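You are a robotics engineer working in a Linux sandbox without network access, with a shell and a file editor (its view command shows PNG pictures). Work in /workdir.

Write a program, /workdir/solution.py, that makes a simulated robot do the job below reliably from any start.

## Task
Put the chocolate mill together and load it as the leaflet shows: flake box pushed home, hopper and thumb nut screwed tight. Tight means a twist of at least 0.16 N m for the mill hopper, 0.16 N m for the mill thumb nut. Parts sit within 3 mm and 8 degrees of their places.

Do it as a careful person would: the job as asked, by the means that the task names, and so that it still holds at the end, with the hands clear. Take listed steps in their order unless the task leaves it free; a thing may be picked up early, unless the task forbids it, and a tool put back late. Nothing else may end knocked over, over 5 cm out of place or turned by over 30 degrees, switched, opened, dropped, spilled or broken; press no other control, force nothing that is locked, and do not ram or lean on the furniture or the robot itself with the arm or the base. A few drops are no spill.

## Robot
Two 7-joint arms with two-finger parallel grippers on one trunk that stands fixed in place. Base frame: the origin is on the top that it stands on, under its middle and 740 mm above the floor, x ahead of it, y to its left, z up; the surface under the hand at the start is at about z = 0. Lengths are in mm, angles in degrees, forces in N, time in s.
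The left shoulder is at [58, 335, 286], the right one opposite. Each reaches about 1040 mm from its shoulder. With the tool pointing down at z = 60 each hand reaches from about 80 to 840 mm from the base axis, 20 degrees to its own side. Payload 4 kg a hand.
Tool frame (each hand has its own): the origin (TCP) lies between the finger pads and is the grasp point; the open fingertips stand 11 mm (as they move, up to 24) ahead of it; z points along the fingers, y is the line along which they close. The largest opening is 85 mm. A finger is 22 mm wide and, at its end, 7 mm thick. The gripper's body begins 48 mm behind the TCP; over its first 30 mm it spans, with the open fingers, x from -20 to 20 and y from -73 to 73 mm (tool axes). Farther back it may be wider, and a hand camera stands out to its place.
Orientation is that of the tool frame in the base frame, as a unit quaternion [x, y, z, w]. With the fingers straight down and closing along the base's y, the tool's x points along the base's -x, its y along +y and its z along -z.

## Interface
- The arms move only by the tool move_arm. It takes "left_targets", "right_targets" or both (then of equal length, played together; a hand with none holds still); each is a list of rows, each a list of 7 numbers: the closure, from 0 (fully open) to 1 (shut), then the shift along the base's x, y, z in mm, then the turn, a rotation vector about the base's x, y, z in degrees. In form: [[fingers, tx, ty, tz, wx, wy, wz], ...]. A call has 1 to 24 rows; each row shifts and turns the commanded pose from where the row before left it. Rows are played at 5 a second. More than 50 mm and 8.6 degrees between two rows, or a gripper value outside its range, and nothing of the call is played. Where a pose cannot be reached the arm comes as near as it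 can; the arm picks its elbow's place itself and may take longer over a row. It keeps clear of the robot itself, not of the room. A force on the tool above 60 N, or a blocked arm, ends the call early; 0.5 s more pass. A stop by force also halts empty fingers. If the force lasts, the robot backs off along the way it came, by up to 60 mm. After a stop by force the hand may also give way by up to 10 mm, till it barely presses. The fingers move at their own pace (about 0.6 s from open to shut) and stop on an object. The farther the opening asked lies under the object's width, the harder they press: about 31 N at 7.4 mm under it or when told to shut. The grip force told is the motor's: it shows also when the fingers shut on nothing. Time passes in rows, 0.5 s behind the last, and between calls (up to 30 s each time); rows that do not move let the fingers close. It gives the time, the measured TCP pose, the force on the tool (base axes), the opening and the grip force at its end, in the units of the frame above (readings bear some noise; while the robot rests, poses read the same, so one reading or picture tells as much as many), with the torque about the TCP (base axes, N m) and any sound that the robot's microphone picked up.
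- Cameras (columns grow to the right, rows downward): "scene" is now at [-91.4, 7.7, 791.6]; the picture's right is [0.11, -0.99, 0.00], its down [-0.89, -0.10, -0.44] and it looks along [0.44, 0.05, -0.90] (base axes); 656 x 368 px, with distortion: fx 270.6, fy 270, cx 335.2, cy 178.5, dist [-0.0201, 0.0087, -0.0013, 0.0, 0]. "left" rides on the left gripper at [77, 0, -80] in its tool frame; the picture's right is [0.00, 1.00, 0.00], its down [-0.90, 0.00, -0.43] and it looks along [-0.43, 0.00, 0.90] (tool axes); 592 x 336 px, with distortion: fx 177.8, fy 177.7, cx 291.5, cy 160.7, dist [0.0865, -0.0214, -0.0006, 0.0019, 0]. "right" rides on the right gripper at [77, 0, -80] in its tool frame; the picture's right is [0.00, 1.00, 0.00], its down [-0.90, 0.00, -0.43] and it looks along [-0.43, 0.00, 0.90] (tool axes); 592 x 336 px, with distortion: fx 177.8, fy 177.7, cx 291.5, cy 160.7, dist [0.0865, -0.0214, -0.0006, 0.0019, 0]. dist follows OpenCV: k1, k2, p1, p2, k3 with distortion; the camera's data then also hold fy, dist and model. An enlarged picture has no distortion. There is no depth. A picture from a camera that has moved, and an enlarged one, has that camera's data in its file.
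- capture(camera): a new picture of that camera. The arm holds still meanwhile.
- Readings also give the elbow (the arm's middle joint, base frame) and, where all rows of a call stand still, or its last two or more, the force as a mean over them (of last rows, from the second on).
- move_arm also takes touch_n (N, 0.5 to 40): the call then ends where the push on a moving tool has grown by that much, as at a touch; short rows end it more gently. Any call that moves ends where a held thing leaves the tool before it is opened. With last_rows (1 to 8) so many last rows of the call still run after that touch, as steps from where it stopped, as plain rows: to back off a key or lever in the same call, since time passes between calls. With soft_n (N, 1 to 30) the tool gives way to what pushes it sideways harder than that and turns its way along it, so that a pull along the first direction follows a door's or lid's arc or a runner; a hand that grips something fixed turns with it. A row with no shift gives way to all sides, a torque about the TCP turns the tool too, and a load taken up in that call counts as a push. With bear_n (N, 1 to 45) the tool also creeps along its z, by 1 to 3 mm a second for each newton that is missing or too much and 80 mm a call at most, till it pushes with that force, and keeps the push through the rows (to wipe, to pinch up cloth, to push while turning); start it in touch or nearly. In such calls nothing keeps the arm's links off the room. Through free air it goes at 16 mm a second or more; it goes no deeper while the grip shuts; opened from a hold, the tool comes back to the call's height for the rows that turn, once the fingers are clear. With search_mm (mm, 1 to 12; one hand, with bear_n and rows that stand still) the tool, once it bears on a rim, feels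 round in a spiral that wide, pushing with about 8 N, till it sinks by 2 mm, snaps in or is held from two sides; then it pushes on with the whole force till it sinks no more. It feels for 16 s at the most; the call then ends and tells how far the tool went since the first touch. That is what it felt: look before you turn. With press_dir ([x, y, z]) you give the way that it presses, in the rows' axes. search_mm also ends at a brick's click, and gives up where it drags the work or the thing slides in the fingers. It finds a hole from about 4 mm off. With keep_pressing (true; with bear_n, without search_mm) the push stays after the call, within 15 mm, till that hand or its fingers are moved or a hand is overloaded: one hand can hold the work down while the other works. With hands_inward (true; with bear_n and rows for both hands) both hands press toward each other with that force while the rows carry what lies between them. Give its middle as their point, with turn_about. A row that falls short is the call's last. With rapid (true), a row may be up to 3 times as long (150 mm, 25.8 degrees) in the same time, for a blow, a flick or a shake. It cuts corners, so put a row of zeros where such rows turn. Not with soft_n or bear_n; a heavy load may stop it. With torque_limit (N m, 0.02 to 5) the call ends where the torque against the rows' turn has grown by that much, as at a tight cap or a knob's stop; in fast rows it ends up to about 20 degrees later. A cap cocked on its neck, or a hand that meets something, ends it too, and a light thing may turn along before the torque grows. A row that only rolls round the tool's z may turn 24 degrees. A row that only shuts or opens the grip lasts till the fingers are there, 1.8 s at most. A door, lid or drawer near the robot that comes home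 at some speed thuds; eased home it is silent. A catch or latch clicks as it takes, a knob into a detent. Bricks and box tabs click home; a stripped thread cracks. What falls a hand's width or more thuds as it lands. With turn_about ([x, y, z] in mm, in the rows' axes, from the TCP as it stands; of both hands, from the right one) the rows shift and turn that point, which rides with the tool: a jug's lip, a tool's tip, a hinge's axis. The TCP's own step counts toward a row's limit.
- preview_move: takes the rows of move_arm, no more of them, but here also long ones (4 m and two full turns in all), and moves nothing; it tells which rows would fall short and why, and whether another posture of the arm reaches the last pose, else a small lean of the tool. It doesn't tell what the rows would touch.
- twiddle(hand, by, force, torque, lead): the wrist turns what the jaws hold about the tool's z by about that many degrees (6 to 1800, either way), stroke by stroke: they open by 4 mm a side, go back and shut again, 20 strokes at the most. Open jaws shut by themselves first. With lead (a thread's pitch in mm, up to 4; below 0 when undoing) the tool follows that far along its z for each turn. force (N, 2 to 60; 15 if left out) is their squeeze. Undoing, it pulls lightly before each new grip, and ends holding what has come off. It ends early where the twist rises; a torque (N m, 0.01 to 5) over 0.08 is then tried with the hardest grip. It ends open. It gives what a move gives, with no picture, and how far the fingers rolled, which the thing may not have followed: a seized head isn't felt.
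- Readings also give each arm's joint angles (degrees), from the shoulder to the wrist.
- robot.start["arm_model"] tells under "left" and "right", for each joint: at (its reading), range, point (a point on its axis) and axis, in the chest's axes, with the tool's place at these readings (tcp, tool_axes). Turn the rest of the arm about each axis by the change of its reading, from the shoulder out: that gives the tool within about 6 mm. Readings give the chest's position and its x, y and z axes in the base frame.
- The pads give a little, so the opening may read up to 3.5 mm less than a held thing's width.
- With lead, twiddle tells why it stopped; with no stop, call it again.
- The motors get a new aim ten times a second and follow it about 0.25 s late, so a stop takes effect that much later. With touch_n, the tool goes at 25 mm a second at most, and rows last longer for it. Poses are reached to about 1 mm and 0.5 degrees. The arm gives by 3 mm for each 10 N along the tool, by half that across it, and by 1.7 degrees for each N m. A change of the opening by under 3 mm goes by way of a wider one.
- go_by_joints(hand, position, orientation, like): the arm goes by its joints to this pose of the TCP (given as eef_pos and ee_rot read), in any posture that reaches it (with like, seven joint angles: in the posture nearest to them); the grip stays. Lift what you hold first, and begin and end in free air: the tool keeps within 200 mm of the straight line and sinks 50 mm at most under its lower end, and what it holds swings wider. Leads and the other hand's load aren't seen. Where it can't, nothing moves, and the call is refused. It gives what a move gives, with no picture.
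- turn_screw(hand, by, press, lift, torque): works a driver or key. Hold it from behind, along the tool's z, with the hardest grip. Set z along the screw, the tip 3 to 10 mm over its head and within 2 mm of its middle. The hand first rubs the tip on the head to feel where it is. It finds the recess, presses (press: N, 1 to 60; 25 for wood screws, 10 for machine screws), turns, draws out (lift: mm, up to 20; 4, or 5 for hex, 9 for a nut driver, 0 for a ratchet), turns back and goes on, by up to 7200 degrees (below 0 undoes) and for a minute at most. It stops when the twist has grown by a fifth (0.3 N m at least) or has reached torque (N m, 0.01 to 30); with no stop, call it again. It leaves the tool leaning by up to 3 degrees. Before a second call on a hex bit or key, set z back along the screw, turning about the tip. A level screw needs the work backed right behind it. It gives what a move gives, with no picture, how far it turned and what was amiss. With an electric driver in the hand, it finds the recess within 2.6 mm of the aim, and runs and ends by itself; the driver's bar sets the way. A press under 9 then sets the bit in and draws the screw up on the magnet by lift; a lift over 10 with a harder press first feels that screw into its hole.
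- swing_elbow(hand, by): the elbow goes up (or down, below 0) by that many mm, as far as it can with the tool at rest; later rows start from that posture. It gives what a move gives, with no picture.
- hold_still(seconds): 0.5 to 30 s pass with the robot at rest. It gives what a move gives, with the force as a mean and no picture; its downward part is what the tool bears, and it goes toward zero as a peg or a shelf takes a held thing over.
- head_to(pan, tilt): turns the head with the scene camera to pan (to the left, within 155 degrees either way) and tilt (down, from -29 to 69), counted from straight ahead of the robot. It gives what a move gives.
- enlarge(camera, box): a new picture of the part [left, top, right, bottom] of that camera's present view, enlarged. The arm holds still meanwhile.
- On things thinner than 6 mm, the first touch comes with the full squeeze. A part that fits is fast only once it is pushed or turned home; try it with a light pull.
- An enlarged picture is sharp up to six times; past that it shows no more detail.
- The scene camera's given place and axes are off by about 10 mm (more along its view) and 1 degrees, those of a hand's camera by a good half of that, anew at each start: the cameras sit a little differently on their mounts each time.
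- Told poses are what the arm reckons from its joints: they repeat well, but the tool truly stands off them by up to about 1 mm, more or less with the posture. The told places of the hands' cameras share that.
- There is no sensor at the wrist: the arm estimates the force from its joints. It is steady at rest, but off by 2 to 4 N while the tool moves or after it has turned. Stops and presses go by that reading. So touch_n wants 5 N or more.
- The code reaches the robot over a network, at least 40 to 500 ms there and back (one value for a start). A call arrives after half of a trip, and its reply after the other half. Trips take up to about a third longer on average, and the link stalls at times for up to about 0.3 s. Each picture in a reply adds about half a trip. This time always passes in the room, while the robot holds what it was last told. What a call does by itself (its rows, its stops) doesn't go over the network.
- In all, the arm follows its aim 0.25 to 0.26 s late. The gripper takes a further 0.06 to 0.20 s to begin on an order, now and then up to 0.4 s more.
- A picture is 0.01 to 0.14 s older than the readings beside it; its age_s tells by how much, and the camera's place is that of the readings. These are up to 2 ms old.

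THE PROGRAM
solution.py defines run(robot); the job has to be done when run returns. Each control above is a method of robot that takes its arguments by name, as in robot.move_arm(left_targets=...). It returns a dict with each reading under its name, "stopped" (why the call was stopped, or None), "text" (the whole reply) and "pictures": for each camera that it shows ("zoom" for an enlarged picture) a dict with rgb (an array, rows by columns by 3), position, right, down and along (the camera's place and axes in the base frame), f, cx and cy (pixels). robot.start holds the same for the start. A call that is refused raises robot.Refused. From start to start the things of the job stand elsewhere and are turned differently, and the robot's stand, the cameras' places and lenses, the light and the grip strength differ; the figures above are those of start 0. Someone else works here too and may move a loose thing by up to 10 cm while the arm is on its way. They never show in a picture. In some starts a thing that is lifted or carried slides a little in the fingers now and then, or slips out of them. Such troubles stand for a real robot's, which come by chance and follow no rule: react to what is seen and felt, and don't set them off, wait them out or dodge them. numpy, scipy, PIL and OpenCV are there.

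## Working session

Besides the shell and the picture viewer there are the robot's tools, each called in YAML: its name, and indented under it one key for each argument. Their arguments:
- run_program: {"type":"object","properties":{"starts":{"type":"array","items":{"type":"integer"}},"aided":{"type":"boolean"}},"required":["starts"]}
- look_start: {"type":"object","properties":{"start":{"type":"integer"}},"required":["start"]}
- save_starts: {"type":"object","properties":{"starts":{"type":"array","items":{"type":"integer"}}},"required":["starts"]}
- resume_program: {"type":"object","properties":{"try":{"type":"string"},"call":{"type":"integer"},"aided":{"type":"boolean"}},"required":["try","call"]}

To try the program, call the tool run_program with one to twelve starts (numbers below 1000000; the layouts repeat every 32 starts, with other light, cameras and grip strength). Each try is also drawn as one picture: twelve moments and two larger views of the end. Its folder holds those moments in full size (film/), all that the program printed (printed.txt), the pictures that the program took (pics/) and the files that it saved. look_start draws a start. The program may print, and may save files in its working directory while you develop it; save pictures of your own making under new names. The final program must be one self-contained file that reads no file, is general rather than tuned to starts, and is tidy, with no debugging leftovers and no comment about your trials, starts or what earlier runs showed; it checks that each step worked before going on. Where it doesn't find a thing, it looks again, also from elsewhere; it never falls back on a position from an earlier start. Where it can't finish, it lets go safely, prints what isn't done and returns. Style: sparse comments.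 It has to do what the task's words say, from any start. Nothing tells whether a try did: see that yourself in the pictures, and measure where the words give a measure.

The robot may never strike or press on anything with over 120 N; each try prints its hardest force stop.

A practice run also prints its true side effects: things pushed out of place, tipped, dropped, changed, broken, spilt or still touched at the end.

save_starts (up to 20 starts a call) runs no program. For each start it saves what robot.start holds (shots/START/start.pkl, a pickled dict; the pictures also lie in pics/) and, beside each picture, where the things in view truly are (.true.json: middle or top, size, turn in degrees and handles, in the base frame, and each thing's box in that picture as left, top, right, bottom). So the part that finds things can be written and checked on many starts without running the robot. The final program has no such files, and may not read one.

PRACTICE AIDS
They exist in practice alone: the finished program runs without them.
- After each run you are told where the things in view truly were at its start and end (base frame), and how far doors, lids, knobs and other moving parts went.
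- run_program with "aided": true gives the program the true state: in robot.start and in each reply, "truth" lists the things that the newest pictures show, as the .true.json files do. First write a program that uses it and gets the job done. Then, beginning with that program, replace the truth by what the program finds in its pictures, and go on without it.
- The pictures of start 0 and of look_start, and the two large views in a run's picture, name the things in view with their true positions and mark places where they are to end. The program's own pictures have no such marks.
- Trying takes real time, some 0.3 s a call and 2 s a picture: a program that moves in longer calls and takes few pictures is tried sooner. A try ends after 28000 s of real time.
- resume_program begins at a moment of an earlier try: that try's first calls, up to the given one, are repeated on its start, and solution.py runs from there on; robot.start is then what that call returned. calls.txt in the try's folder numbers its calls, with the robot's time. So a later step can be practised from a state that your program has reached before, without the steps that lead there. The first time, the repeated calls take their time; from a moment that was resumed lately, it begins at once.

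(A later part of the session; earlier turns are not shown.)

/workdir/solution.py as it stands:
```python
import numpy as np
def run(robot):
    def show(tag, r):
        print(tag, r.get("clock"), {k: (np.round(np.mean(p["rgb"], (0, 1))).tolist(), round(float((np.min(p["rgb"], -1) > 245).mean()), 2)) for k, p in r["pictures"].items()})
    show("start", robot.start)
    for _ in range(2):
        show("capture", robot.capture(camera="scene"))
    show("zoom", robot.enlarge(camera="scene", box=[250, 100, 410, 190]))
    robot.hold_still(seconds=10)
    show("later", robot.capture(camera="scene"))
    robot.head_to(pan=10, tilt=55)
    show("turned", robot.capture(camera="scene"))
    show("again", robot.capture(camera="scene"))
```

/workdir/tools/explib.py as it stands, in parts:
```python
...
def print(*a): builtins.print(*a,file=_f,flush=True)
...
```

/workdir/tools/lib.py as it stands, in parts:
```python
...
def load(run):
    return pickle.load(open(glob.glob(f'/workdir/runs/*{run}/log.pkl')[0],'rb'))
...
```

run_program:
  starts: [30,27]
  aided: true

```text
start 30: the program ran to its end; ended at 13 s after 8 calls; force stops 0; side effects: none; picture: runs/025_start30/film.png
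truly, at the start (base frame, mm): chocolate mill base middle [333.0, -120.0, 77.0], turned 93.0 degrees; mill flake box middle [131.0, 78.0, 18.0], turned -50.0 degrees; grating disc middle [409.0, 368.0, 9.0], turned -64.0 degrees; white chocolate wheel middle [263.0, 0.0, 13.0], turned 152.0 degrees; mill press plate middle [301.0, -353.0, 34.0], turned -16.0 degrees; mill crank middle [615.0, -343.0, 22.0], turned -127.0 degrees; mill hopper middle [409.0, 181.0, 32.0], turned 72.0 degrees; mill thumb nut middle [387.0, -524.0, 8.0], turned 42.0 degrees; chocolate mill leaflet middle [598.0, -37.0, 133.0], turned -95.0 degrees; marble disc board middle [333.0, 152.0, 4.0], turned -91.0 degrees; marble crank board middle [313.0, -329.0, 4.0], turned -91.0 degrees
truly, at the end (base frame, mm): chocolate mill base middle [333.0, -120.0, 77.0], turned 93.0 degrees; mill flake box middle [131.0, 78.0, 18.0], turned -50.0 degrees; grating disc middle [409.0, 368.0, 9.0], turned -64.0 degrees; white chocolate wheel middle [263.0, 0.0, 13.0], turned 152.0 degrees; mill press plate middle [301.0, -353.0, 34.0], turned -16.0 degrees; mill crank middle [615.0, -343.0, 22.0], turned -127.0 degrees; mill hopper middle [409.0, 181.0, 32.0], turned 72.0 degrees; mill thumb nut middle [387.0, -524.0, 8.0], turned 42.0 degrees; chocolate mill leaflet middle [598.0, -37.0, 133.0], turned -95.0 degrees; marble disc board middle [333.0, 152.0, 4.0], turned -91.0 degrees; marble crank board middle [313.0, -329.0, 4.0], turned -91.0 degrees
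start 0.0 {'scene': ([255.0, 255.0, 255.0], 1.0), 'right': ([162.0, 139.0, 116.0], 0.0), 'left': ([157.0, 141.0, 123.0], 0.0)}
capture None {'scene': ([255.0, 255.0, 255.0], 1.0)}
capture None {'scene': ([255.0, 255.0, 255.0], 1.0)}
zoom None {'zoom': ([255.0, 255.0, 255.0], 1.0)}
later None {'scene': ([255.0, 255.0, 255.0], 1.0)}
turned None {'scene': ([255.0, 255.0, 255.0], 1.0)}
again None {'scene': ([255.0, 255.0, 255.0], 1.0)}

start 27: the program ran to its end; ended at 14 s after 8 calls; force stops 0; side effects: none; picture: runs/025_start27/film.png
truly, at the start (base frame, mm): chocolate mill base middle [392.0, 244.0, 77.0], turned -99.0 degrees; mill flake box middle [273.0, 427.0, 26.0], turned -175.0 degrees; grating disc middle [193.0, 229.0, 9.0], turned 161.0 degrees; white chocolate wheel middle [423.0, 31.0, 21.0], turned -8.0 degrees; mill press plate middle [323.0, -42.0, 34.0], turned -116.0 degrees; mill crank middle [172.0, -107.0, 22.0], turned 10.0 degrees; mill hopper middle [551.0, 462.0, 24.0], turned 138.0 degrees; mill thumb nut middle [486.0, -68.0, 13.0], turned 40.0 degrees; chocolate mill leaflet middle [626.0, 108.0, 133.0], turned -89.0 degrees; marble crank board middle [379.0, -74.0, 4.0], turned -84.0 degrees; marble disc board middle [343.0, 453.0, 4.0], turned -95.0 degrees
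truly, at the end (base frame, mm): chocolate mill base middle [392.0, 244.0, 77.0], turned -99.0 degrees; mill flake box middle [273.0, 427.0, 26.0], turned -175.0 degrees; grating disc middle [193.0, 229.0, 9.0], turned 161.0 degrees; white chocolate wheel middle [423.0, 31.0, 21.0], turned -8.0 degrees; mill press plate middle [323.0, -42.0, 34.0], turned -116.0 degrees; mill crank middle [172.0, -107.0, 22.0], turned 10.0 degrees; mill hopper middle [551.0, 462.0, 24.0], turned 138.0 degrees; mill thumb nut middle [486.0, -68.0, 13.0], turned 40.0 degrees; chocolate mill leaflet middle [626.0, 108.0, 133.0], turned -89.0 degrees; marble crank board middle [379.0, -74.0, 4.0], turned -84.0 degrees; marble disc board middle [343.0, 453.0, 4.0], turned -95.0 degrees
start 0.0 {'scene': ([245.0, 233.0, 208.0], 0.35), 'right': ([148.0, 126.0, 102.0], 0.0), 'left': ([153.0, 133.0, 111.0], 0.0)}
capture None {'scene': ([245.0, 233.0, 208.0], 0.35)}
capture None {'scene': ([245.0, 233.0, 208.0], 0.35)}
zoom None {'zoom': ([242.0, 234.0, 203.0], 0.22)}
later None {'scene': ([245.0, 233.0, 208.0], 0.35)}
turned None {'scene': ([248.0, 238.0, 212.0], 0.27)}
again None {'scene': ([248.0, 238.0, 212.0], 0.27)}
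```

save_starts:
  starts: [30,62,94,126,158,27,59,91,123,54,55,56,57,58,60,61,63,86,87,88]

```text
shots/30: start.pkl, pics/000_scene.true.json, pics/000_right.true.json, pics/000_left.true.json
shots/62: start.pkl, pics/000_scene.true.json, pics/000_right.true.json, pics/000_left.true.json
shots/94: start.pkl, pics/000_scene.true.json, pics/000_right.true.json, pics/000_left.true.json
shots/126: start.pkl, pics/000_scene.true.json, pics/000_right.true.json, pics/000_left.true.json
shots/158: start.pkl, pics/000_scene.true.json, pics/000_right.true.json, pics/000_left.true.json
shots/27: start.pkl, pics/000_scene.true.json, pics/000_right.true.json, pics/000_left.true.json
shots/59: start.pkl, pics/000_scene.true.json, pics/000_right.true.json, pics/000_left.true.json
shots/91: start.pkl, pics/000_scene.true.json, pics/000_right.true.json, pics/000_left.true.json
shots/123: start.pkl, pics/000_scene.true.json, pics/000_right.true.json, pics/000_left.true.json
shots/54: start.pkl, pics/000_scene.true.json, pics/000_right.true.json, pics/000_left.true.json
shots/55: start.pkl, pics/000_scene.true.json, pics/000_right.true.json, pics/000_left.true.json
shots/56: start.pkl, pics/000_scene.true.json, pics/000_right.true.json, pics/000_left.true.json
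shots/57: start.pkl, pics/000_scene.true.json, pics/000_right.true.json, pics/000_left.true.json
shots/58: start.pkl, pics/000_scene.true.json, pics/000_right.true.json, pics/000_left.true.json
shots/60: start.pkl, pics/000_scene.true.json, pics/000_right.true.json, pics/000_left.true.json
shots/61: start.pkl, pics/000_scene.true.json, pics/000_right.true.json, pics/000_left.true.json
shots/63: start.pkl, pics/000_scene.true.json, pics/000_right.true.json, pics/000_left.true.json
shots/86: start.pkl, pics/000_scene.true.json, pics/000_right.true.json, pics/000_left.true.json
shots/87: start.pkl, pics/000_scene.true.json, pics/000_right.true.json, pics/000_left.true.json
shots/88: start.pkl, pics/000_scene.true.json, pics/000_right.true.json, pics/000_left.true.json
```

```bash
cd /workdir && cp tmp/final_v1.py solution.py; cat > tools/expo.py <<'EOF'
import cv2,numpy as np,glob,json,sys
seen={}
for f in sorted(glob.glob('/workdir/runs/*/pics/000_scene.png'))+sorted(glob.glob('/workdir/shots/*/pics/000_scene.png')):
    s=int(f.split('/')[3].split('start')[-1]); seen.setdefault(s,f)
for lay in range(32):
    print(lay,' '.join(f"{s}:"+'/'.join('%d'%cv2.imread(seen[s].replace('scene',c)).mean() for c in ('scene','left','right')) for s in sorted(seen) if s%32==lay))
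EOF
python3 tools/expo.py
```

```text
0 0:125/126/129 32:135/183/123 64:131/91/99 96:125/123/125
1 1:127/123/124 33:126/137/146 65:130/106/129 97:105/130/105
2 2:125/131/128 34:116/116/123 66:129/123/143 98:119/124/118 130:105/104/120 162:113/116/134
3 3:111/104/107 35:127/127/143 67:127/144/117 99:138/115/113
4 4:131/131/118 36:125/120/116 68:110/118/119 100:94/124/152
5 5:134/144/120 37:141/134/124 69:95/103/114 101:107/107/100
6 6:133/151/125 38:110/123/115 70:117/138/119
7 7:116/106/110 39:115/109/119 71:101/95/106 103:124/108/117
8 8:110/122/95 40:129/103/113 72:114/103/103
9 9:136/151/103 41:122/118/116 73:119/130/139
10 10:132/131/122 42:127/94/109 74:128/116/115
11 11:124/131/151 43:104/112/116 75:102/107/121
12 12:129/116/124 44:115/119/107 76:108/121/102
13 13:109/138/133 45:104/110/114 77:122/118/103
14 14:125/132/118 46:119/125/124 78:141/114/133
15 15:116/106/119 47:112/130/115 79:143/142/137
16 16:117/115/113 48:130/137/124
17 17:113/115/110 49:129/99/125
18 18:140/140/133 50:134/122/106
19 19:123/128/126 51:169/135/127
20 20:127/126/109 52:129/107/110
21 21:119/116/104 53:120/132/110
22 22:116/127/99 54:124/130/114 86:132/129/130
23 23:101/107/110 55:112/108/92 87:115/113/107
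24 24:138/130/126 56:135/129/123 88:130/120/119
25 25:119/93/135 57:134/123/113
26 26:104/87/111 58:116/113/115
27 27:228/132/125 59:107/115/83 91:140/134/119 123:118/108/131
28 28:117/132/108 60:121/104/91
29 29:102/101/108 61:113/137/132
30 30:254/140/138 62:120/119/104 94:140/118/130 126:127/142/126 158:137/134/145
31 31:130/113/120 63:125/121/130
```

save_starts:
  starts: [1000,1001,1002,1003,1004,1005,1006,1007,1008,1009,1010,1011,1012,1013,1014,1015,1016,1017,1018,1019]

```text
shots/1000: start.pkl, pics/000_scene.true.json, pics/000_right.true.json, pics/000_left.true.json
shots/1001: start.pkl, pics/000_scene.true.json, pics/000_right.true.json, pics/000_left.true.json
shots/1002: start.pkl, pics/000_scene.true.json, pics/000_right.true.json, pics/000_left.true.json
shots/1003: start.pkl, pics/000_scene.true.json, pics/000_right.true.json, pics/000_left.true.json
shots/1004: start.pkl, pics/000_scene.true.json, pics/000_right.true.json, pics/000_left.true.json
shots/1005: start.pkl, pics/000_scene.true.json, pics/000_right.true.json, pics/000_left.true.json
shots/1006: start.pkl, pics/000_scene.true.json, pics/000_right.true.json, pics/000_left.true.json
shots/1007: start.pkl, pics/000_scene.true.json, pics/000_right.true.json, pics/000_left.true.json
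shots/1008: start.pkl, pics/000_scene.true.json, pics/000_right.true.json, pics/000_left.true.json
shots/1009: start.pkl, pics/000_scene.true.json, pics/000_right.true.json, pics/000_left.true.json
shots/1010: start.pkl, pics/000_scene.true.json, pics/000_right.true.json, pics/000_left.true.json
shots/1011: start.pkl, pics/000_scene.true.json, pics/000_right.true.json, pics/000_left.true.json
shots/1012: start.pkl, pics/000_scene.true.json, pics/000_right.true.json, pics/000_left.true.json
shots/1013: start.pkl, pics/000_scene.true.json, pics/000_right.true.json, pics/000_left.true.json
shots/1014: start.pkl, pics/000_scene.true.json, pics/000_right.true.json, pics/000_left.true.json
shots/1015: start.pkl, pics/000_scene.true.json, pics/000_right.true.json, pics/000_left.true.json
shots/1016: start.pkl, pics/000_scene.true.json, pics/000_right.true.json, pics/000_left.true.json
shots/1017: start.pkl, pics/000_scene.true.json, pics/000_right.true.json, pics/000_left.true.json
shots/1018: start.pkl, pics/000_scene.true.json, pics/000_right.true.json, pics/000_left.true.json
shots/1019: start.pkl, pics/000_scene.true.json, pics/000_right.true.json, pics/000_left.true.json
```

save_starts:
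  starts: [1020,1021,1022,1023,1024,1025,1026,1027,1028,1029,1030,1031,1032,1033,1034,1035,1036,1037,1038,1039]

```text
shots/1020: start.pkl, pics/000_scene.true.json, pics/000_right.true.json, pics/000_left.true.json
shots/1021: start.pkl, pics/000_scene.true.json, pics/000_right.true.json, pics/000_left.true.json
shots/1022: start.pkl, pics/000_scene.true.json, pics/000_right.true.json, pics/000_left.true.json
shots/1023: start.pkl, pics/000_scene.true.json, pics/000_right.true.json, pics/000_left.true.json
shots/1024: start.pkl, pics/000_scene.true.json, pics/000_right.true.json, pics/000_left.true.json
shots/1025: start.pkl, pics/000_scene.true.json, pics/000_right.true.json, pics/000_left.true.json
shots/1026: start.pkl, pics/000_scene.true.json, pics/000_right.true.json, pics/000_left.true.json
shots/1027: start.pkl, pics/000_scene.true.json, pics/000_right.true.json, pics/000_left.true.json
shots/1028: start.pkl, pics/000_scene.true.json, pics/000_right.true.json, pics/000_left.true.json
shots/1029: start.pkl, pics/000_scene.true.json, pics/000_right.true.json, pics/000_left.true.json
shots/1030: start.pkl, pics/000_scene.true.json, pics/000_right.true.json, pics/000_left.true.json
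shots/1031: start.pkl, pics/000_scene.true.json, pics/000_right.true.json, pics/000_left.true.json
shots/1032: start.pkl, pics/000_scene.true.json, pics/000_right.true.json, pics/000_left.true.json
shots/1033: start.pkl, pics/000_scene.true.json, pics/000_right.true.json, pics/000_left.true.json
shots/1034: start.pkl, pics/000_scene.true.json, pics/000_right.true.json, pics/000_left.true.json
shots/1035: start.pkl, pics/000_scene.true.json, pics/000_right.true.json, pics/000_left.true.json
shots/1036: start.pkl, pics/000_scene.true.json, pics/000_right.true.json, pics/000_left.true.json
shots/1037: start.pkl, pics/000_scene.true.json, pics/000_right.true.json, pics/000_left.true.json
shots/1038: start.pkl, pics/000_scene.true.json, pics/000_right.true.json, pics/000_left.true.json
shots/1039: start.pkl, pics/000_scene.true.json, pics/000_right.true.json, pics/000_left.true.json
```

save_starts:
  starts: [1040,1041,1042,1043,1044,1045,1046,1047,1048,1049,1050,1051,1052,1053,1054,1055,1056,1057,1058,1059]

```text
shots/1040: start.pkl, pics/000_scene.true.json, pics/000_right.true.json, pics/000_left.true.json
shots/1041: start.pkl, pics/000_scene.true.json, pics/000_right.true.json, pics/000_left.true.json
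shots/1042: start.pkl, pics/000_scene.true.json, pics/000_right.true.json, pics/000_left.true.json
shots/1043: start.pkl, pics/000_scene.true.json, pics/000_right.true.json, pics/000_left.true.json
shots/1044: start.pkl, pics/000_scene.true.json, pics/000_right.true.json, pics/000_left.true.json
shots/1045: start.pkl, pics/000_scene.true.json, pics/000_right.true.json, pics/000_left.true.json
shots/1046: start.pkl, pics/000_scene.true.json, pics/000_right.true.json, pics/000_left.true.json
shots/1047: start.pkl, pics/000_scene.true.json, pics/000_right.true.json, pics/000_left.true.json
shots/1048: start.pkl, pics/000_scene.true.json, pics/000_right.true.json, pics/000_left.true.json
shots/1049: start.pkl, pics/000_scene.true.json, pics/000_right.true.json, pics/000_left.true.json
shots/1050: start.pkl, pics/000_scene.true.json, pics/000_right.true.json, pics/000_left.true.json
shots/1051: start.pkl, pics/000_scene.true.json, pics/000_right.true.json, pics/000_left.true.json
shots/1052: start.pkl, pics/000_scene.true.json, pics/000_right.true.json, pics/000_left.true.json
shots/1053: start.pkl, pics/000_scene.true.json, pics/000_right.true.json, pics/000_left.true.json
shots/1054: start.pkl, pics/000_scene.true.json, pics/000_right.true.json, pics/000_left.true.json
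shots/1055: start.pkl, pics/000_scene.true.json, pics/000_right.true.json, pics/000_left.true.json
shots/1056: start.pkl, pics/000_scene.true.json, pics/000_right.true.json, pics/000_left.true.json
shots/1057: start.pkl, pics/000_scene.true.json, pics/000_right.true.json, pics/000_left.true.json
shots/1058: start.pkl, pics/000_scene.true.json, pics/000_right.true.json, pics/000_left.true.json
shots/1059: start.pkl, pics/000_scene.true.json, pics/000_right.true.json, pics/000_left.true.json
```

save_starts:
  starts: [1060,1061,1062,1063,1064,1065,1066,1067,1068,1069,1070,1071,1072,1073,1074,1075,1076,1077,1078,1079]

```text
shots/1060: start.pkl, pics/000_scene.true.json, pics/000_right.true.json, pics/000_left.true.json
shots/1061: start.pkl, pics/000_scene.true.json, pics/000_right.true.json, pics/000_left.true.json
shots/1062: start.pkl, pics/000_scene.true.json, pics/000_right.true.json, pics/000_left.true.json
shots/1063: start.pkl, pics/000_scene.true.json, pics/000_right.true.json, pics/000_left.true.json
shots/1064: start.pkl, pics/000_scene.true.json, pics/000_right.true.json, pics/000_left.true.json
shots/1065: start.pkl, pics/000_scene.true.json, pics/000_right.true.json, pics/000_left.true.json
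shots/1066: start.pkl, pics/000_scene.true.json, pics/000_right.true.json, pics/000_left.true.json
shots/1067: start.pkl, pics/000_scene.true.json, pics/000_right.true.json, pics/000_left.true.json
shots/1068: start.pkl, pics/000_scene.true.json, pics/000_right.true.json, pics/000_left.true.json
shots/1069: start.pkl, pics/000_scene.true.json, pics/000_right.true.json, pics/000_left.true.json
shots/1070: start.pkl, pics/000_scene.true.json, pics/000_right.true.json, pics/000_left.true.json
shots/1071: start.pkl, pics/000_scene.true.json, pics/000_right.true.json, pics/000_left.true.json
shots/1072: start.pkl, pics/000_scene.true.json, pics/000_right.true.json, pics/000_left.true.json
shots/1073: start.pkl, pics/000_scene.true.json, pics/000_right.true.json, pics/000_left.true.json
shots/1074: start.pkl, pics/000_scene.true.json, pics/000_right.true.json, pics/000_left.true.json
shots/1075: start.pkl, pics/000_scene.true.json, pics/000_right.true.json, pics/000_left.true.json
shots/1076: start.pkl, pics/000_scene.true.json, pics/000_right.true.json, pics/000_left.true.json
shots/1077: start.pkl, pics/000_scene.true.json, pics/000_right.true.json, pics/000_left.true.json
shots/1078: start.pkl, pics/000_scene.true.json, pics/000_right.true.json, pics/000_left.true.json
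shots/1079: start.pkl, pics/000_scene.true.json, pics/000_right.true.json, pics/000_left.true.json
```

save_starts:
  starts: [1080,1081,1082,1083,1084,1085,1086,1087,1088,1089,1090,1091,1092,1093,1094,1095,1096,1097,1098,1099]

```text
shots/1080: start.pkl, pics/000_scene.true.json, pics/000_right.true.json, pics/000_left.true.json
shots/1081: start.pkl, pics/000_scene.true.json, pics/000_right.true.json, pics/000_left.true.json
shots/1082: start.pkl, pics/000_scene.true.json, pics/000_right.true.json, pics/000_left.true.json
shots/1083: start.pkl, pics/000_scene.true.json, pics/000_right.true.json, pics/000_left.true.json
shots/1084: start.pkl, pics/000_scene.true.json, pics/000_right.true.json, pics/000_left.true.json
shots/1085: start.pkl, pics/000_scene.true.json, pics/000_right.true.json, pics/000_left.true.json
shots/1086: start.pkl, pics/000_scene.true.json, pics/000_right.true.json, pics/000_left.true.json
shots/1087: start.pkl, pics/000_scene.true.json, pics/000_right.true.json, pics/000_left.true.json
shots/1088: start.pkl, pics/000_scene.true.json, pics/000_right.true.json, pics/000_left.true.json
shots/1089: start.pkl, pics/000_scene.true.json, pics/000_right.true.json, pics/000_left.true.json
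shots/1090: start.pkl, pics/000_scene.true.json, pics/000_right.true.json, pics/000_left.true.json
shots/1091: start.pkl, pics/000_scene.true.json, pics/000_right.true.json, pics/000_left.true.json
shots/1092: start.pkl, pics/000_scene.true.json, pics/000_right.true.json, pics/000_left.true.json
shots/1093: start.pkl, pics/000_scene.true.json, pics/000_right.true.json, pics/000_left.true.json
shots/1094: start.pkl, pics/000_scene.true.json, pics/000_right.true.json, pics/000_left.true.json
shots/1095: start.pkl, pics/000_scene.true.json, pics/000_right.true.json, pics/000_left.true.json
shots/1096: start.pkl, pics/000_scene.true.json, pics/000_right.true.json, pics/000_left.true.json
shots/1097: start.pkl, pics/000_scene.true.json, pics/000_right.true.json, pics/000_left.true.json
shots/1098: start.pkl, pics/000_scene.true.json, pics/000_right.true.json, pics/000_left.true.json
shots/1099: start.pkl, pics/000_scene.true.json, pics/000_right.true.json, pics/000_left.true.json
```

```bash
cd /workdir && python3 tools/expo.py | tr ' ' '\n' | grep : | awk -F'[:/]' '{n++; if($2>155||$3>155||$4>155||$2<88||$3<88||$4<88) print} END{print n}' | tr '\n' ' '; echo; grep -E "SETBACK|GRIP thumb|SEAT (thumb|crank)|TWIST|twid|LOWERED thumb|LINE UP thumb" runs/024_start27/out.txt | awk '$1>480' | sed 's/F \[.*J \[[^]]*\]//' | cut -c1-260
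```

```text
32:135/183/123 1027:159/124/124 1062:106/74/110 1002:127/167/134 1072:115/86/112 1010:126/157/122 51:169/135/127 1078:106/76/102 26:104/87/111 27:228/132/125 59:107/115/83 30:254/140/138 1022:160/128/135 1023:141/157/141 197 
 486.7 GRIP thumb nut left 15.20 4.20 [499.41 -86.61  43.93] yaw -98.8 tilt 164.9
 489.5 GRIP thumb nut left 15.20 4.20 [499.88 -85.44  40.92] yaw -98.2 tilt 164.9
 502.8 SETBACK thumb nut it slipped out of the fingers
 526.8 SETBACK thumb nut it lies otherwise than it seemed
 546.5 GRIP thumb nut right 30 10.15 [497.48 -40.78  27.68] yaw -164.3 tilt 147.4
 580.0 GRIP thumb nut right 30 -0.30 [397.91 -37.48  38.57] yaw 45.0 tilt 179.3
 603.9 GRIP thumb nut right 30 -0.60 [400.1  -40.77  36.81] yaw 45.0 tilt 179.6
 619.2 LINE UP thumb nut [ 0.27  0.76 -0.02 -0.03  0.01  0.56] held [ 0.18  0.31 30.96] 3.12
 626.1 LOWERED thumb nut [-0.61  0.18 -1.24]
 694.5    # 334 twid r 0 {'by': 900, 'force': 25, 'torque': 0.22, 'lead': 1.25} [415.4, 239.4, 177.0]  ['fingers rolled: 870.0', 'strokes: 6']
 738.8    # 335 twid r 0 {'by': 900, 'force': 25, 'torque': 0.22, 'lead': 1.25} [417.2, 241.5, 182.3]  ['fingers rolled: 360.0', 'strokes: 3', 'stopped: the grip shut on nothing']
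 741.1    # 336 twid r 0 {'by': 900, 'force': 25, 'torque': 0.22, 'lead': 1.25} [417.6, 241.3, 182.4]  ['fingers rolled: 0.0', 'strokes: 0', 'stopped: the jaws are shut, and hold nothing']
 743.3    # 337 twid r 0 {'by': 900, 'force': 25, 'torque': 0.22, 'lead': 1.25} [417.6, 241.3, 182.4]  ['fingers rolled: 0.0', 'strokes: 0', 'stopped: the jaws are shut, and hold nothing']
 745.5    # 338 twid r 0 {'by': 900, 'force': 25, 'torque': 0.22, 'lead': 1.25} [417.6, 241.3, 182.4]  ['fingers rolled: 0.0', 'strokes: 0', 'stopped: the jaws are shut, and hold nothing']
 762.8 TWIST [-0.02 -0.02  0.03  0.   -0.01 -0.04  0.07  0.02  0.03  0.04  0.03  0.05]
 766.2 SETBACK thumb nut the right arm was stopped: stopped in row 1 (right hand): the held thing left the tool; the commanded pose is now the measured one
 847.5    # 363 twid l 0 {'by': 900, 'force': 25, 'torque': 0.22, 'lead': 1.25} [414.2, 240.4, 171.0]  ['fingers rolled: 870.0', 'strokes: 6']
 907.2    # 364 twid l 0 {'by': 900, 'force': 25, 'torque': 0.22, 'lead': 1.25} [414.2, 239.5, 171.1]  ['fingers rolled: 720.0', 'strokes: 5']
 967.2    # 365 twid l 0 {'by': 900, 'force': 25, 'torque': 0.22, 'lead': 1.25} [414.9, 240.2, 170.6]  ['fingers rolled: 720.0', 'strokes: 5']
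1027.2    # 366 twid l 0 {'by': 900, 'force': 25, 'torque': 0.22, 'lead': 1.25} [414.7, 240.1, 171.9]  ['fingers rolled: 720.0', 'strokes: 5']
1087.4    # 367 twid l 0 {'by': 900, 'force': 25, 'torque': 0.22, 'lead': 1.25} [414.2, 240.6, 173.1]  ['fingers rolled: 720.0', 'strokes: 5']
1107.4 TWIST [-0.17 -0.16 -0.07 -0.1  -0.12 -0.1  -0.17 -0.2  -0.01 -0.16 -0.21  0.11]
1122.2 TWIST [ 0.12  0.21  0.07 -0.03  0.1   0.19  0.15  0.11  0.09  0.12  0.08  0.11]
1136.9 TWIST [-0.07 -0.12 -0.16 -0.18 -0.08 -0.13 -0.11 -0.12  0.   -0.19 -0.12 -0.17]
1151.7 TWIST [-0.08 -0.06 -0.05 -0.12 -0.1   0.06  0.01  0.03  0.06  0.   -0.11 -0.03]
1154.7 SEAT thumb nut [-0.24 -0.44 -2.7   0.    0.11  0.01] 0.77
1228.9    # 430 twid l 0 {'by': 900, 'force': 25, 'torque': 0.22, 'lead': 1.25} [414.5, 239.6, 170.1]  ['fingers rolled: 870.0', 'strokes: 6']
1289.8    # 431 twid l 0 {'by': 900, 'force': 25, 'torque': 0.22, 'lead': 1.25} [414.8, 240.2, 170.4]  ['fingers rolled: 720.0', 'strokes: 5']
1350.2    # 432 twid l 0 {'by': 900, 'force': 25, 'torque': 0.22, 'lead': 1.25} [414.4, 240.4, 171.1]  ['fingers rolled: 710.0', 'strokes: 5']
1411.1    # 433 twid l 0 {'by': 900, 'force': 25, 'torque': 0.22, 'lead': 1.25} [414.1, 240.2, 172.5]  ['fingers rolled: 720.0', 'strokes: 5']
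1472.1    # 434 twid l 0 {'by': 900, 'force': 25, 'torque': 0.22, 'lead': 1.25} [414.1, 240.5, 174.3]  ['fingers rolled: 720.0', 'strokes: 5']
1491.7 TWIST [ 0.03 -0.06  0.05 -0.07 -0.22  0.    0.12  0.32  0.26  0.08 -0.03 -0.03]
1506.4 TWIST [-0.07  0.13  0.02  0.01  0.08  0.04  0.15  0.21  0.12  0.13  0.03  0.02]
1521.3 TWIST [-0.05 -0.11 -0.13  0.02  0.08  0.    0.09  0.02  0.01 -0.03 -0.03 -0.05]
1536.8 TWIST [-0.1   0.05  0.01  0.    0.    0.   -0.23 -0.26  0.04 -0.01 -0.03  0.06]
1539.7 SEAT thumb nut [-0.31 -0.46 -2.83  0.02  0.04  0.  ] 0.77
```

```bash
cd /workdir && cat > tools/nut.py <<'EOF'
import sys,pickle,numpy as np
from scipy.spatial.transform import Rotation as R
L=[e for e in pickle.load(open(f'/workdir/runs/{sys.argv[1]}/log.pkl','rb')) if e['kind']=='call']
a,b=int(sys.argv[2]),int(sys.argv[3]); names=sys.argv[4].split(','); last=None
for e in L:
    if a<=e['n']<=b:
        r=e['reply']; k=e['args']; h=k.get('hand') or ('left' if 'left_targets' in k else 'right' if 'right_targets' in k else None)
        if not h: continue
        t=[(t['name'].split()[-1],t.get('middle'),t.get('yaw'),{a:b for a,b in t.items() if a in('tilt','lean')}) for t in r.get('truth') or [] if any(n in t['name'] for n in names) and 'board' not in t['name']]
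        if t==last and e['name']!='twiddle': continue
        last=t
        print(e['n'],e['name'][:4],h[0],r[h+'_eef_pos'],'w',r[h+'_grip_width'],'Fz',r[h+'_wrist_force'][2],str(t).replace("'",'').replace(', {}',''))
EOF
python3 tools/nut.py 024_start27 328 490 nut,crank | cut -c1-200 | head -50; python3 - <<'EOF'
import pickle
L=[e for e in pickle.load(open('/workdir/runs/024_start27/log.pkl','rb')) if e['kind']=='call']
for e in L:
    if e['n'] in (334,363,367): print([l for l in e['reply']['text'].split('\n') if not l.startswith(('truth','chest','head'))])
EOF
```

```text
330 move r [414.7, 241.3, 194.2] w 29.2 Fz -1.1 [(crank, None, -99.0, {tilt: 10}), (nut, None, -71.0, {tilt: 177})]
333 move r [415.8, 241.7, 173.2] w 29.2 Fz 1.2 [(crank, None, -99.0, {tilt: 5}), (nut, None, -71.0, {tilt: 177})]
334 twid r [415.4, 239.4, 177.0] w 43.9 Fz 0.9 [(crank, None, -104.0, {tilt: 5}), (nut, None, 151.0, {tilt: 175})]
335 twid r [417.2, 241.5, 182.3] w 0.0 Fz 0.7 [(crank, None, -103.0, {tilt: 0}), (nut, None, 155.0, {tilt: 180})]
336 twid r [417.6, 241.3, 182.4] w 0.0 Fz -0.1 [(crank, None, -103.0, {tilt: 0}), (nut, None, 154.0, {tilt: 180})]
337 twid r [417.6, 241.3, 182.4] w 0.0 Fz -0.1 [(crank, None, -103.0, {tilt: 0}), (nut, None, 154.0, {tilt: 180})]
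338 twid r [417.6, 241.3, 182.4] w 0.0 Fz 0.1 [(crank, None, -103.0, {tilt: 0}), (nut, None, 154.0, {tilt: 180})]
339 move r [417.8, 241.1, 181.7] w 38.0 Fz -1.6 [(crank, None, -103.0, {tilt: 2}), (nut, None, 154.0, {tilt: 178})]
340 move r [417.9, 241.5, 182.4] w 0.0 Fz 1.3 [(crank, None, -103.0, {tilt: 1}), (nut, None, 153.0, {tilt: 179})]
341 move r [417.8, 241.1, 182.3] w 0.0 Fz 1.7 [(crank, None, -104.0, {tilt: 0}), (nut, None, 153.0, {tilt: 180})]
344 move r [418.2, 241.1, 182.2] w 0.0 Fz 3.1 [(crank, None, -104.0, {tilt: 0}), (nut, None, 152.0, {tilt: 180})]
348 move r [418.5, 240.9, 182.2] w 0.0 Fz 3.1 [(crank, None, -105.0, {tilt: 0}), (nut, None, 152.0, {tilt: 180})]
351 move r [418.6, 241.0, 182.2] w 0.0 Fz 3.8 [(crank, None, -105.0, {tilt: 0}), (nut, None, 151.0, {tilt: 180})]
352 move r [417.9, 241.0, 181.2] w 38.0 Fz -0.9 [(crank, None, -105.0, {tilt: 2}), (nut, None, 149.0, {tilt: 178})]
353 move r [417.7, 241.4, 182.2] w 0.0 Fz 0.8 [(crank, None, -104.0, {tilt: 1}), (nut, None, 155.0, {tilt: 179})]
354 move r [417.9, 241.3, 182.1] w 0.0 Fz 1.9 [(crank, None, -105.0, {tilt: 0}), (nut, None, 154.0, {tilt: 180})]
356 move r [570.8, -134.7, 526.1] w 0.0 Fz -0.6 [(crank, None, -105.0, {tilt: 1}), (nut, None, 154.0, {tilt: 179})]
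363 twid l [414.2, 240.4, 171.0] w 43.2 Fz -1.1 [(crank, None, -106.0, {tilt: 3}), (nut, None, 0.0, {tilt: 177})]
364 twid l [414.2, 239.5, 171.1] w 42.1 Fz -2.1 [(crank, None, -107.0, {tilt: 3}), (nut, None, -1.0, {tilt: 177})]
365 twid l [414.9, 240.2, 170.6] w 42.1 Fz -0.8 [(crank, None, -106.0, {tilt: 5}), (nut, None, 0.0, {tilt: 175})]
366 twid l [414.7, 240.1, 171.9] w 42.1 Fz -1.5 [(crank, None, -108.0, {tilt: 2}), (nut, None, -1.0, {tilt: 178})]
367 twid l [414.2, 240.6, 173.1] w 42.1 Fz -0.3 [(crank, None, -108.0, {tilt: 3}), (nut, None, -1.0, {tilt: 177})]
370 move l [413.9, 240.9, 173.0] w 29.7 Fz 0.1 [(crank, None, -108.0, {tilt: 3}), (nut, None, -2.0, {tilt: 177})]
371 move l [413.9, 240.7, 172.9] w 29.7 Fz 0.6 [(crank, None, -108.0, {tilt: 3}), (nut, None, -3.0, {tilt: 177})]
372 move l [413.9, 240.7, 172.9] w 29.7 Fz -0.5 [(crank, None, -108.0, {tilt: 3}), (nut, None, -5.0, {tilt: 177})]
373 move l [414.0, 240.8, 173.0] w 29.7 Fz -0.6 [(crank, None, -108.0, {tilt: 3}), (nut, None, -6.0, {tilt: 177})]
374 move l [413.9, 240.7, 173.0] w 29.7 Fz -0.7 [(crank, None, -108.0, {tilt: 3}), (nut, None, -7.0, {tilt: 177})]
375 move l [414.0, 240.7, 173.0] w 29.7 Fz -0.4 [(crank, None, -108.0, {tilt: 3}), (nut, None, -8.0, {tilt: 177})]
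376 move l [414.0, 240.6, 173.0] w 29.7 Fz -1.0 [(crank, None, -108.0, {tilt: 3}), (nut, None, -9.0, {tilt: 177})]
377 move l [414.0, 240.7, 173.1] w 29.7 Fz -1.3 [(crank, None, -108.0, {tilt: 4}), (nut, None, -11.0, {tilt: 177})]
378 move l [414.0, 240.7, 173.1] w 29.7 Fz -1.1 [(crank, None, -108.0, {tilt: 4}), (nut, None, -12.0, {tilt: 177})]
379 move l [414.0, 240.7, 173.1] w 29.7 Fz -2.6 [(crank, None, -108.0, {tilt: 4}), (nut, None, -13.0, {tilt: 177})]
380 move l [414.0, 240.7, 173.1] w 29.7 Fz -1.0 [(crank, None, -108.0, {tilt: 4}), (nut, None, -14.0, {tilt: 177})]
381 move l [412.9, 240.2, 173.3] w 37.5 Fz 0.9 [(crank, None, -108.0, {tilt: 4}), (nut, None, -15.0, {tilt: 176})]
382 move l [413.5, 240.0, 173.5] w 29.7 Fz 0.1 [(crank, None, -107.0, {tilt: 4}), (nut, None, -15.0, {tilt: 176})]
383 move l [413.5, 240.0, 173.5] w 29.7 Fz -0.9 [(crank, None, -108.0, {tilt: 4}), (nut, None, -17.0, {tilt: 176})]
384 move l [413.5, 240.0, 173.5] w 29.7 Fz -0.6 [(crank, None, -108.0, {tilt: 4}), (nut, None, -18.0, {tilt: 176})]
385 move l [413.6, 240.1, 173.4] w 29.7 Fz -0.3 [(crank, None, -108.0, {tilt: 4}), (nut, None, -19.0, {tilt: 176})]
386 move l [413.5, 240.0, 173.5] w 29.7 Fz -0.2 [(crank, None, -108.0, {tilt: 4}), (nut, None, -20.0, {tilt: 176})]
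387 move l [413.5, 239.9, 173.5] w 29.7 Fz -1.9 [(crank, None, -108.0, {tilt: 4}), (nut, None, -22.0, {tilt: 176})]
388 move l [413.6, 239.8, 173.5] w 29.7 Fz -0.9 [(crank, None, -108.0, {tilt: 4}), (nut, None, -23.0, {tilt: 176})]
389 move l [413.6, 239.9, 173.5] w 29.7 Fz -1.1 [(crank, None, -108.0, {tilt: 4}), (nut, None, -24.0, {tilt: 176})]
390 move l [413.6, 239.8, 173.5] w 29.7 Fz -0.6 [(crank, None, -108.0, {tilt: 4}), (nut, None, -25.0, {tilt: 176})]
391 move l [413.8, 239.9, 173.6] w 29.7 Fz -1.0 [(crank, None, -108.0, {tilt: 4}), (nut, None, -26.0, {tilt: 176})]
392 move l [413.7, 239.8, 173.6] w 29.7 Fz -1.2 [(crank, None, -108.0, {tilt: 4}), (nut, None, -27.0, {tilt: 176})]
393 move l [413.7, 239.8, 173.6] w 29.7 Fz -0.6 [(crank, None, -108.0, {tilt: 4}), (nut, None, -29.0, {tilt: 176})]
394 move l [413.0, 240.5, 173.3] w 37.5 Fz -0.3 [(crank, None, -108.0, {tilt: 5}), (nut, None, -28.0, {tilt: 175})]
395 move l [413.6, 240.1, 173.5] w 29.7 Fz -0.5 [(crank, None, -108.0, {tilt: 4}), (nut, None, -30.0, {tilt: 177})]
396 move l [413.6, 240.1, 173.5] w 29.7 Fz -0.2 [(crank, None, -108.0, {tilt: 4}), (nut, None, -31.0, {tilt: 177})]
397 move l [413.6, 240.1, 173.4] w 29.7 Fz -0.9 [(crank, None, -108.0, {tilt: 4}), (nut, None, -33.0, {tilt: 176})]
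['clock: 694.5', 'left_eef_pos: [327.2, 516.4, 692.4]', 'left_ee_rot: [0.907, 0.287, 0.294, -0.092]', 'left_wrist_force: [0.2, 1.1, 0.4]', 'left_mean force: [0.21, 1.14, 0.37]', 'left_moment: [-0.18, -0.34, -0.34]', 'left_grip_width: 84.9', 'left_grasp_force: 0.1', 'left_joint angles: [-65.7, -8.2, -18.4, 47.6, -9.7, 104.5, 6.1]', 'left_elbow: [29.1, 276.1, 702.0]', 'right_eef_pos: [415.4, 239.4, 177.0]', 'right_ee_rot: [-0.649, 0.76, 0.001, -0.03]', 'right_wrist_force: [0.8, -1.5, 0.9]', 'right_mean force: [0.86, -1.28, 1.15]', 'right_moment: [0.28, 0.06, 0.05]', 'right_grip_width: 43.9', 'right_grasp_force: 0.0', 'right_joint angles: [59.8, 62.7, 11.7, 26.1, -11.4, 95.0, -153.8]', 'right_elbow: [253.0, -9.1, 478.0]', 'fingers rolled: 870.0', 'strokes: 6']
['clock: 847.5', 'left_eef_pos: [414.2, 240.4, 171.0]', 'left_ee_rot: [0.566, 0.824, 0.0, 0.001]', 'left_wrist_force: [0.9, -0.9, -1.1]', 'left_mean force: [1.38, -1.27, -0.53]', 'left_moment: [0.33, 0.13, 0.29]', 'left_grip_width: 43.2', 'left_grasp_force: 0.0', 'left_joint angles: [-35.8, 54.9, -92.3, 111.7, 56.3, 79.4, 175.5]', 'left_elbow: [328.9, 539.1, 533.0]', 'right_eef_pos: [380.3, -386.1, 692.7]', 'right_ee_rot: [0.948, -0.082, 0.306, 0.027]', 'right_wrist_force: [-2.1, -2.0, -1.8]', 'right_mean force: [-2.02, -1.94, -1.76]', 'right_moment: [0.29, -0.52, 0.24]', 'right_grip_width: 0.0', 'right_grasp_force: 31.1', 'right_joint angles: [2.4, -8.2, 7.8, 48.0, 3.8, 104.4, -2.1]', 'right_elbow: [1.1, -338.0, 702.0]', 'fingers rolled: 870.0', 'strokes: 6']
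['clock: 1087.4', 'left_eef_pos: [414.2, 240.6, 173.1]', 'left_ee_rot: [0.569, 0.822, -0.004, 0.004]', 'left_wrist_force: [1.1, -1.7, -0.3]', 'left_mean force: [0.99, -1.62, -0.42]', 'left_moment: [0.55, 0.13, 0.28]', 'left_grip_width: 42.1', 'left_grasp_force: 0.1', 'left_joint angles: [-36.3, 55.9, -93.8, 111.8, 56.8, 80.4, 175.4]', 'left_elbow: [331.0, 544.1, 527.0]', 'right_eef_pos: [380.3, -386.1, 692.7]', 'right_ee_rot: [0.948, -0.082, 0.306, 0.027]', 'right_wrist_force: [-2.1, -2.0, -0.4]', 'right_mean force: [-2.01, -2.06, -0.36]', 'right_moment: [0.38, -0.31, 0.25]', 'right_grip_width: 0.0', 'right_grasp_force: 31.5', 'right_joint angles: [2.3, -8.2, 7.8, 48.0, 3.7, 104.4, -2.1]', 'right_elbow: [1.1, -338.0, 702.0]', 'fingers rolled: 720.0', 'strokes: 5']
```

```bash
cd /workdir && grep -n -E "twiddle" runs/023_start27/calls.txt | tr '\n' ';'; echo; for d in runs/023_start2[2-9] runs/023_start31; do echo -n "$d: "; grep -c twiddle $d/calls.txt; done;  for d in runs/02[0124]_start*; do echo -n "${d#runs/}:$(grep -c twiddle $d/calls.txt) "; done; grep -E "twid" runs/024_start2[57]/out.txt | sed 's/F \[.*J/J/' | cut -c5-260 | head -9
```

```text
133:133 288.4 s twiddle;266:266 522.9 s twiddle;267:267 525.1 s twiddle;268:268 527.3 s twiddle;269:269 529.5 s twiddle;270:270 531.8 s twiddle;376:376 697.1 s twiddle;377:377 699.3 s twiddle;378:378 701.5 s twiddle;379:379 703.7 s twiddle;380:380 706.0 s twiddle;444:444 845.2 s twiddle;445:445 905.5 s twiddle;446:446 942.0 s twiddle;
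runs/023_start22: 4
runs/023_start23: 4
runs/023_start24: 4
runs/023_start25: 4
runs/023_start26: 1
runs/023_start27: 14
runs/023_start28: 4
runs/023_start29: 4
runs/023_start31: 4
020_start34:4 020_start66:4 020_start67:4 020_start68:4 020_start69:4 020_start70:4 020_start71:1 020_start72:4 020_start73:4 020_start74:4 020_start75:4 020_start76:4 021_start103:5 021_start16:4 021_start17:4 021_start18:4 021_start19:4 021_start20:4 021_start21:4 021_start71:4 021_start76:4 021_start77:4 021_start78:4 021_start79:4 022_start100:4 022_start101:4 022_start48:4 022_start49:4 022_start50:4 022_start51:4 022_start52:4 022_start53:4 022_start96:4 022_start97:4 022_start98:4 022_start99:4 024_start23:4 024_start25:4 024_start26:1 024_start27:16 024_start29:4 024_start30:0 /024_start25/out.txt: 281.1    # 132 twid l 0 {'by': 900, 'force': 25, 'torque': 0.22, 'lead': 2.5} [312.3, 193.9, 116.7] J [-18, 29, -61, 130, 40, 42, 75] ['fingers rolled: 691.0', 'strokes: 6', 'stopped: the twist at the wrist rose to the torque asked fo
/024_start25/out.txt: 489.4    # 232 twid l 0 {'by': 900, 'force': 25, 'torque': 0.22, 'lead': 1.25} [313.1, 193.4, 177.8] J [-33, 37, -90, 124, 44, 63, 133] ['fingers rolled: 900.0', 'strokes: 6']
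/024_start25/out.txt: 550.3    # 233 twid l 0 {'by': 900, 'force': 25, 'torque': 0.22, 'lead': 1.25} [312.8, 193.9, 176.8] J [-28, 57, -105, 124, 55, 82, 176] ['fingers rolled: 780.0', 'strokes: 5']
/024_start25/out.txt: 604.2    # 234 twid l 0 {'by': 900, 'force': 25, 'torque': 0.22, 'lead': 1.25} [313.1, 194.5, 175.6] J [-33, 28, -81, 125, 35, 54, 94] ['fingers rolled: 464.0', 'strokes: 5', 'stopped: the twist at the wrist rose to the torque asked f
/024_start27/out.txt: 292.3    # 132 twid l 0 {'by': 900, 'force': 25, 'torque': 0.22, 'lead': 2.5} [414.6, 239.5, 115.8] J [-21, 34, -50, 116, 36, 48, 74] ['fingers rolled: 706.0', 'strokes: 6', 'stopped: the twist at the wrist rose to the torque asked fo
/024_start27/out.txt: 694.5    # 334 twid r 0 {'by': 900, 'force': 25, 'torque': 0.22, 'lead': 1.25} [415.4, 239.4, 177.0] J [60, 63, 12, 26, -11, 95, -154] ['fingers rolled: 870.0', 'strokes: 6']
/024_start27/out.txt: 738.8    # 335 twid r 0 {'by': 900, 'force': 25, 'torque': 0.22, 'lead': 1.25} [417.2, 241.5, 182.3] J [56, 64, -8, 22, 6, 98, 22] ['fingers rolled: 360.0', 'strokes: 3', 'stopped: the grip shut on nothing']
/024_start27/out.txt: 741.1    # 336 twid r 0 {'by': 900, 'force': 25, 'torque': 0.22, 'lead': 1.25} [417.6, 241.3, 182.4] J [56, 64, -8, 22, 6, 98, 22] ['fingers rolled: 0.0', 'strokes: 0', 'stopped: the jaws are shut, and hold nothing']
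/024_start27/out.txt: 743.3    # 337 twid r 0 {'by': 900, 'force': 25, 'torque': 0.22, 'lead': 1.25} [417.6, 241.3, 182.4] J [56, 64, -8, 22, 6, 98, 22] ['fingers rolled: 0.0', 'strokes: 0', 'stopped: the jaws are shut, and hold nothing']
```

```bash
cd /workdir && cat > solution.py <<'EOF'
def run(robot):
    s = robot.start
    print({k: s[k] for k in s if any(w in k for w in ("eef_pos", "joint angles", "grip_width"))})
    print([t for t in s.get("truth", []) if "nut" in t["name"]])
    side = min(("left", "right"), key=lambda h: s[h + "_eef_pos"][2])
    r = robot.twiddle(hand=side, by=900, force=25, torque=0.22, lead=1.25)
    print([l for l in r["text"].split("\n") if not l.startswith(("truth", "chest", "head", "left", "right"))])
EOF
grep -E "thumb nut" runs/024_start27/out.txt | awk '$1>480 && $1<630' | cut -c1-200; sed -n 1,30p tools/kept.py; grep -h twid runs/0[12]*/out.txt | sed 's/.*J \[\([^]]*\)\].*/\1/' | awk -F, '{print int($4/10)*10}' | sort -n | uniq -c | tr '\n' ';'
```

```text
 486.7 pin thumb nut [492.32 -78.6   18.43] yaw 81.6 tilt 91.3 0.81
 486.7 GRIP thumb nut left 15.20 4.20 [499.41 -86.61  43.93] yaw -98.8 tilt 164.9
 489.5 measure thumb nut [492.42 -77.49  15.51] yaw 82.3 tilt 91.9 [ 0.09  1.12 -2.91  0.09  0.62  0.79] 0.74 0.74
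 489.5 GRIP thumb nut left 15.20 4.20 [499.88 -85.44  40.92] yaw -98.2 tilt 164.9
 491.2 measure thumb nut [491.94 -77.95  15.7 ] yaw 83.1 tilt 92.8 [-0.48 -0.46  0.19  0.13  0.89  0.8 ] 0.76 0.76
 502.8 SETBACK thumb nut it slipped out of the fingers
 513.7 leads thumb nut [(0.9, [504.0, -40.0])]
 513.7 pin thumb nut [513.36 -38.32  -2.21] yaw 0.7 tilt 9.4 0.82
 526.8 pin thumb nut [510.6  -37.84  15.7 ] yaw 0.0 tilt 178.6 0.77
 526.8 SETBACK thumb nut it lies otherwise than it seemed
 546.5 pin thumb nut [510.25 -37.6   16.09] yaw 0.0 tilt 177.2 0.80
 546.5 GRIP thumb nut right 30 10.15 [497.48 -40.78  27.68] yaw -164.3 tilt 147.4
 548.9 measure thumb nut [510.81 -37.16  15.81] yaw 0.0 tilt 177.1 [ 0.56  0.45 -0.28  0.8  -0.06  0.08] 0.79 0.79
 566.8 load thumb nut [-0.11  0.68 -1.86 -0.93  2.78  0.54] 0.80 (0, 0, 0)
 580.0 pin thumb nut [397.67 -37.19   4.99] yaw 0.0 tilt 0.7 0.80
 580.0 GRIP thumb nut right 30 -0.30 [397.91 -37.48  38.57] yaw 45.0 tilt 179.3
 585.4 measure thumb nut [398.45 -37.1    8.  ] yaw -0.0 tilt 0.0 [ 0.79  0.09 -0.12 -0.53 -0.47 -0.03] 0.76 0.76
 594.9 load thumb nut [ 0.21  0.03  2.1  -0.22  3.06  0.01] 0.78 (0, 0, 0)
 603.9 pin thumb nut [400.26 -40.85   4.06] yaw -0.0 tilt 0.4 0.82
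 603.9 GRIP thumb nut right 30 -0.60 [400.1  -40.77  36.81] yaw 45.0 tilt 179.6
 606.1 measure thumb nut [400.94 -39.58   8.  ] yaw -0.0 tilt 0.0 [ 0.68  1.27 -0.06  0.16  0.31  0.  ] 0.75 0.75
 619.2 load thumb nut [-0.28  0.82  2.06 -0.51  2.93  0.01] 0.78 (0, 0, 0)
 619.2 LINE UP thumb nut [ 0.27  0.76 -0.02 -0.03  0.01  0.56] held [ 0.18  0.31 30.96] 3.12
 626.1 LOWERED thumb nut [-0.61  0.18 -1.24]
exec(open('/workdir/tools/lib.py').read())
TH={t.name:t for t in [make_base(),*make_parts()]}
def kept(run,tags=None,names=None):
    L=load(run); room,eyes=world(L[0]['reply']); rd=room.arms[0].readings; truth={}
    for e in L:
        if e['kind'] in('call','start'):
            rd.update(e['reply']); truth.update({t['name']:t for t in e['reply'].get('truth') or []})
        elif e['kind']=='keep' and (not tags or e['tag'] in tags) and (not names or e['name'] in names):
            c=L[e['pic']]; cam=c['args'].get('camera'); arm=next((a for a in room.arms if a.side==cam),None)
            e=dict(e,camera=cam,truth=truth.get(TRUE[e['name']]),clock=rd['clock'],picture=c['reply']['pictures']['zoom'],hidden=eyes.behind_fingers(arm) if arm else eyes.behind_arms())
            yield e
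def view_of(e): return View(e['picture'],e['cam'],e['wood'],e['hidden'])
      5 20;     13 50;     11 60;     14 70;     54 80;     36 90;     34 100;     72 110;     34 120;     32 130;      6 140;
```

resume_program:
  try: "023_start27"
  call: 265
  aided: true

```text
start 27: the program ran to its end; ended at 523 s after 1 calls; force stops 0; side effects: none; picture: runs/032_start27/film.png
truly, at the start (base frame, mm): chocolate mill base middle [392.0, 244.0, 77.0], turned -99.0 degrees; mill flake box middle [273.0, 427.0, 26.0], turned -175.0 degrees; grating disc middle [193.0, 229.0, 9.0], turned 161.0 degrees; white chocolate wheel middle [423.0, 31.0, 21.0], turned -8.0 degrees; mill press plate middle [323.0, -42.0, 34.0], turned -116.0 degrees; mill crank middle [172.0, -107.0, 22.0], turned 10.0 degrees; mill hopper middle [551.0, 462.0, 24.0], turned 138.0 degrees; mill thumb nut middle [486.0, -68.0, 13.0], turned 40.0 degrees; chocolate mill leaflet middle [626.0, 108.0, 133.0], turned -89.0 degrees; marble crank board middle [379.0, -74.0, 4.0], turned -84.0 degrees; marble disc board middle [343.0, 453.0, 4.0], turned -95.0 degrees
truly, at the end (base frame, mm): chocolate mill base middle [392.0, 244.0, 77.0], turned -99.0 degrees; mill flake box middle [400.0, 242.0, 34.0], turned -99.0 degrees; white chocolate wheel middle [414.0, 241.0, 77.0], turned 26.0 degrees; mill press plate middle [414.0, 240.0, 116.0], turned -99.0 degrees; mill crank middle [409.0, 208.0, 149.0], turned -99.0 degrees; mill hopper middle [414.0, 240.0, 88.0], turned 114.0 degrees; mill thumb nut middle [509.0, 158.0, 8.0], turned -109.0 degrees; chocolate mill leaflet middle [627.0, 108.0, 133.0], turned -89.0 degrees; marble disc board middle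 [343.0, 453.0, 4.0], turned -95.0 degrees; marble crank board middle [379.0, -74.0, 4.0], turned -84.0 degrees
{'left_eef_pos': [326.5, 516.4, 692.5], 'left_grip_width': 85.1, 'left_joint angles': [-103.6, -11.7, -34.8, 47.9, -26.4, 107.2, 16.7], 'right_eef_pos': [414.4, 241.4, 182.0], 'right_grip_width': 27.6, 'right_joint angles': [63.3, 57.3, 18.5, 37.5, -15.7, 85.7, -1.0]}
[{'name': 'mill thumb nut', 'centre': [415.0, 242.0, 161.0], 'size': [30.0, 30.0, 16.0], 'yaw': 164.0, 'tilt': 1, 'foot_top_z': [153.0, 169.0]}]
['clock: 522.9', 'heard: thud', 'fingers rolled: 160.0', 'strokes: 2', 'stopped: the grip shut on nothing']
```

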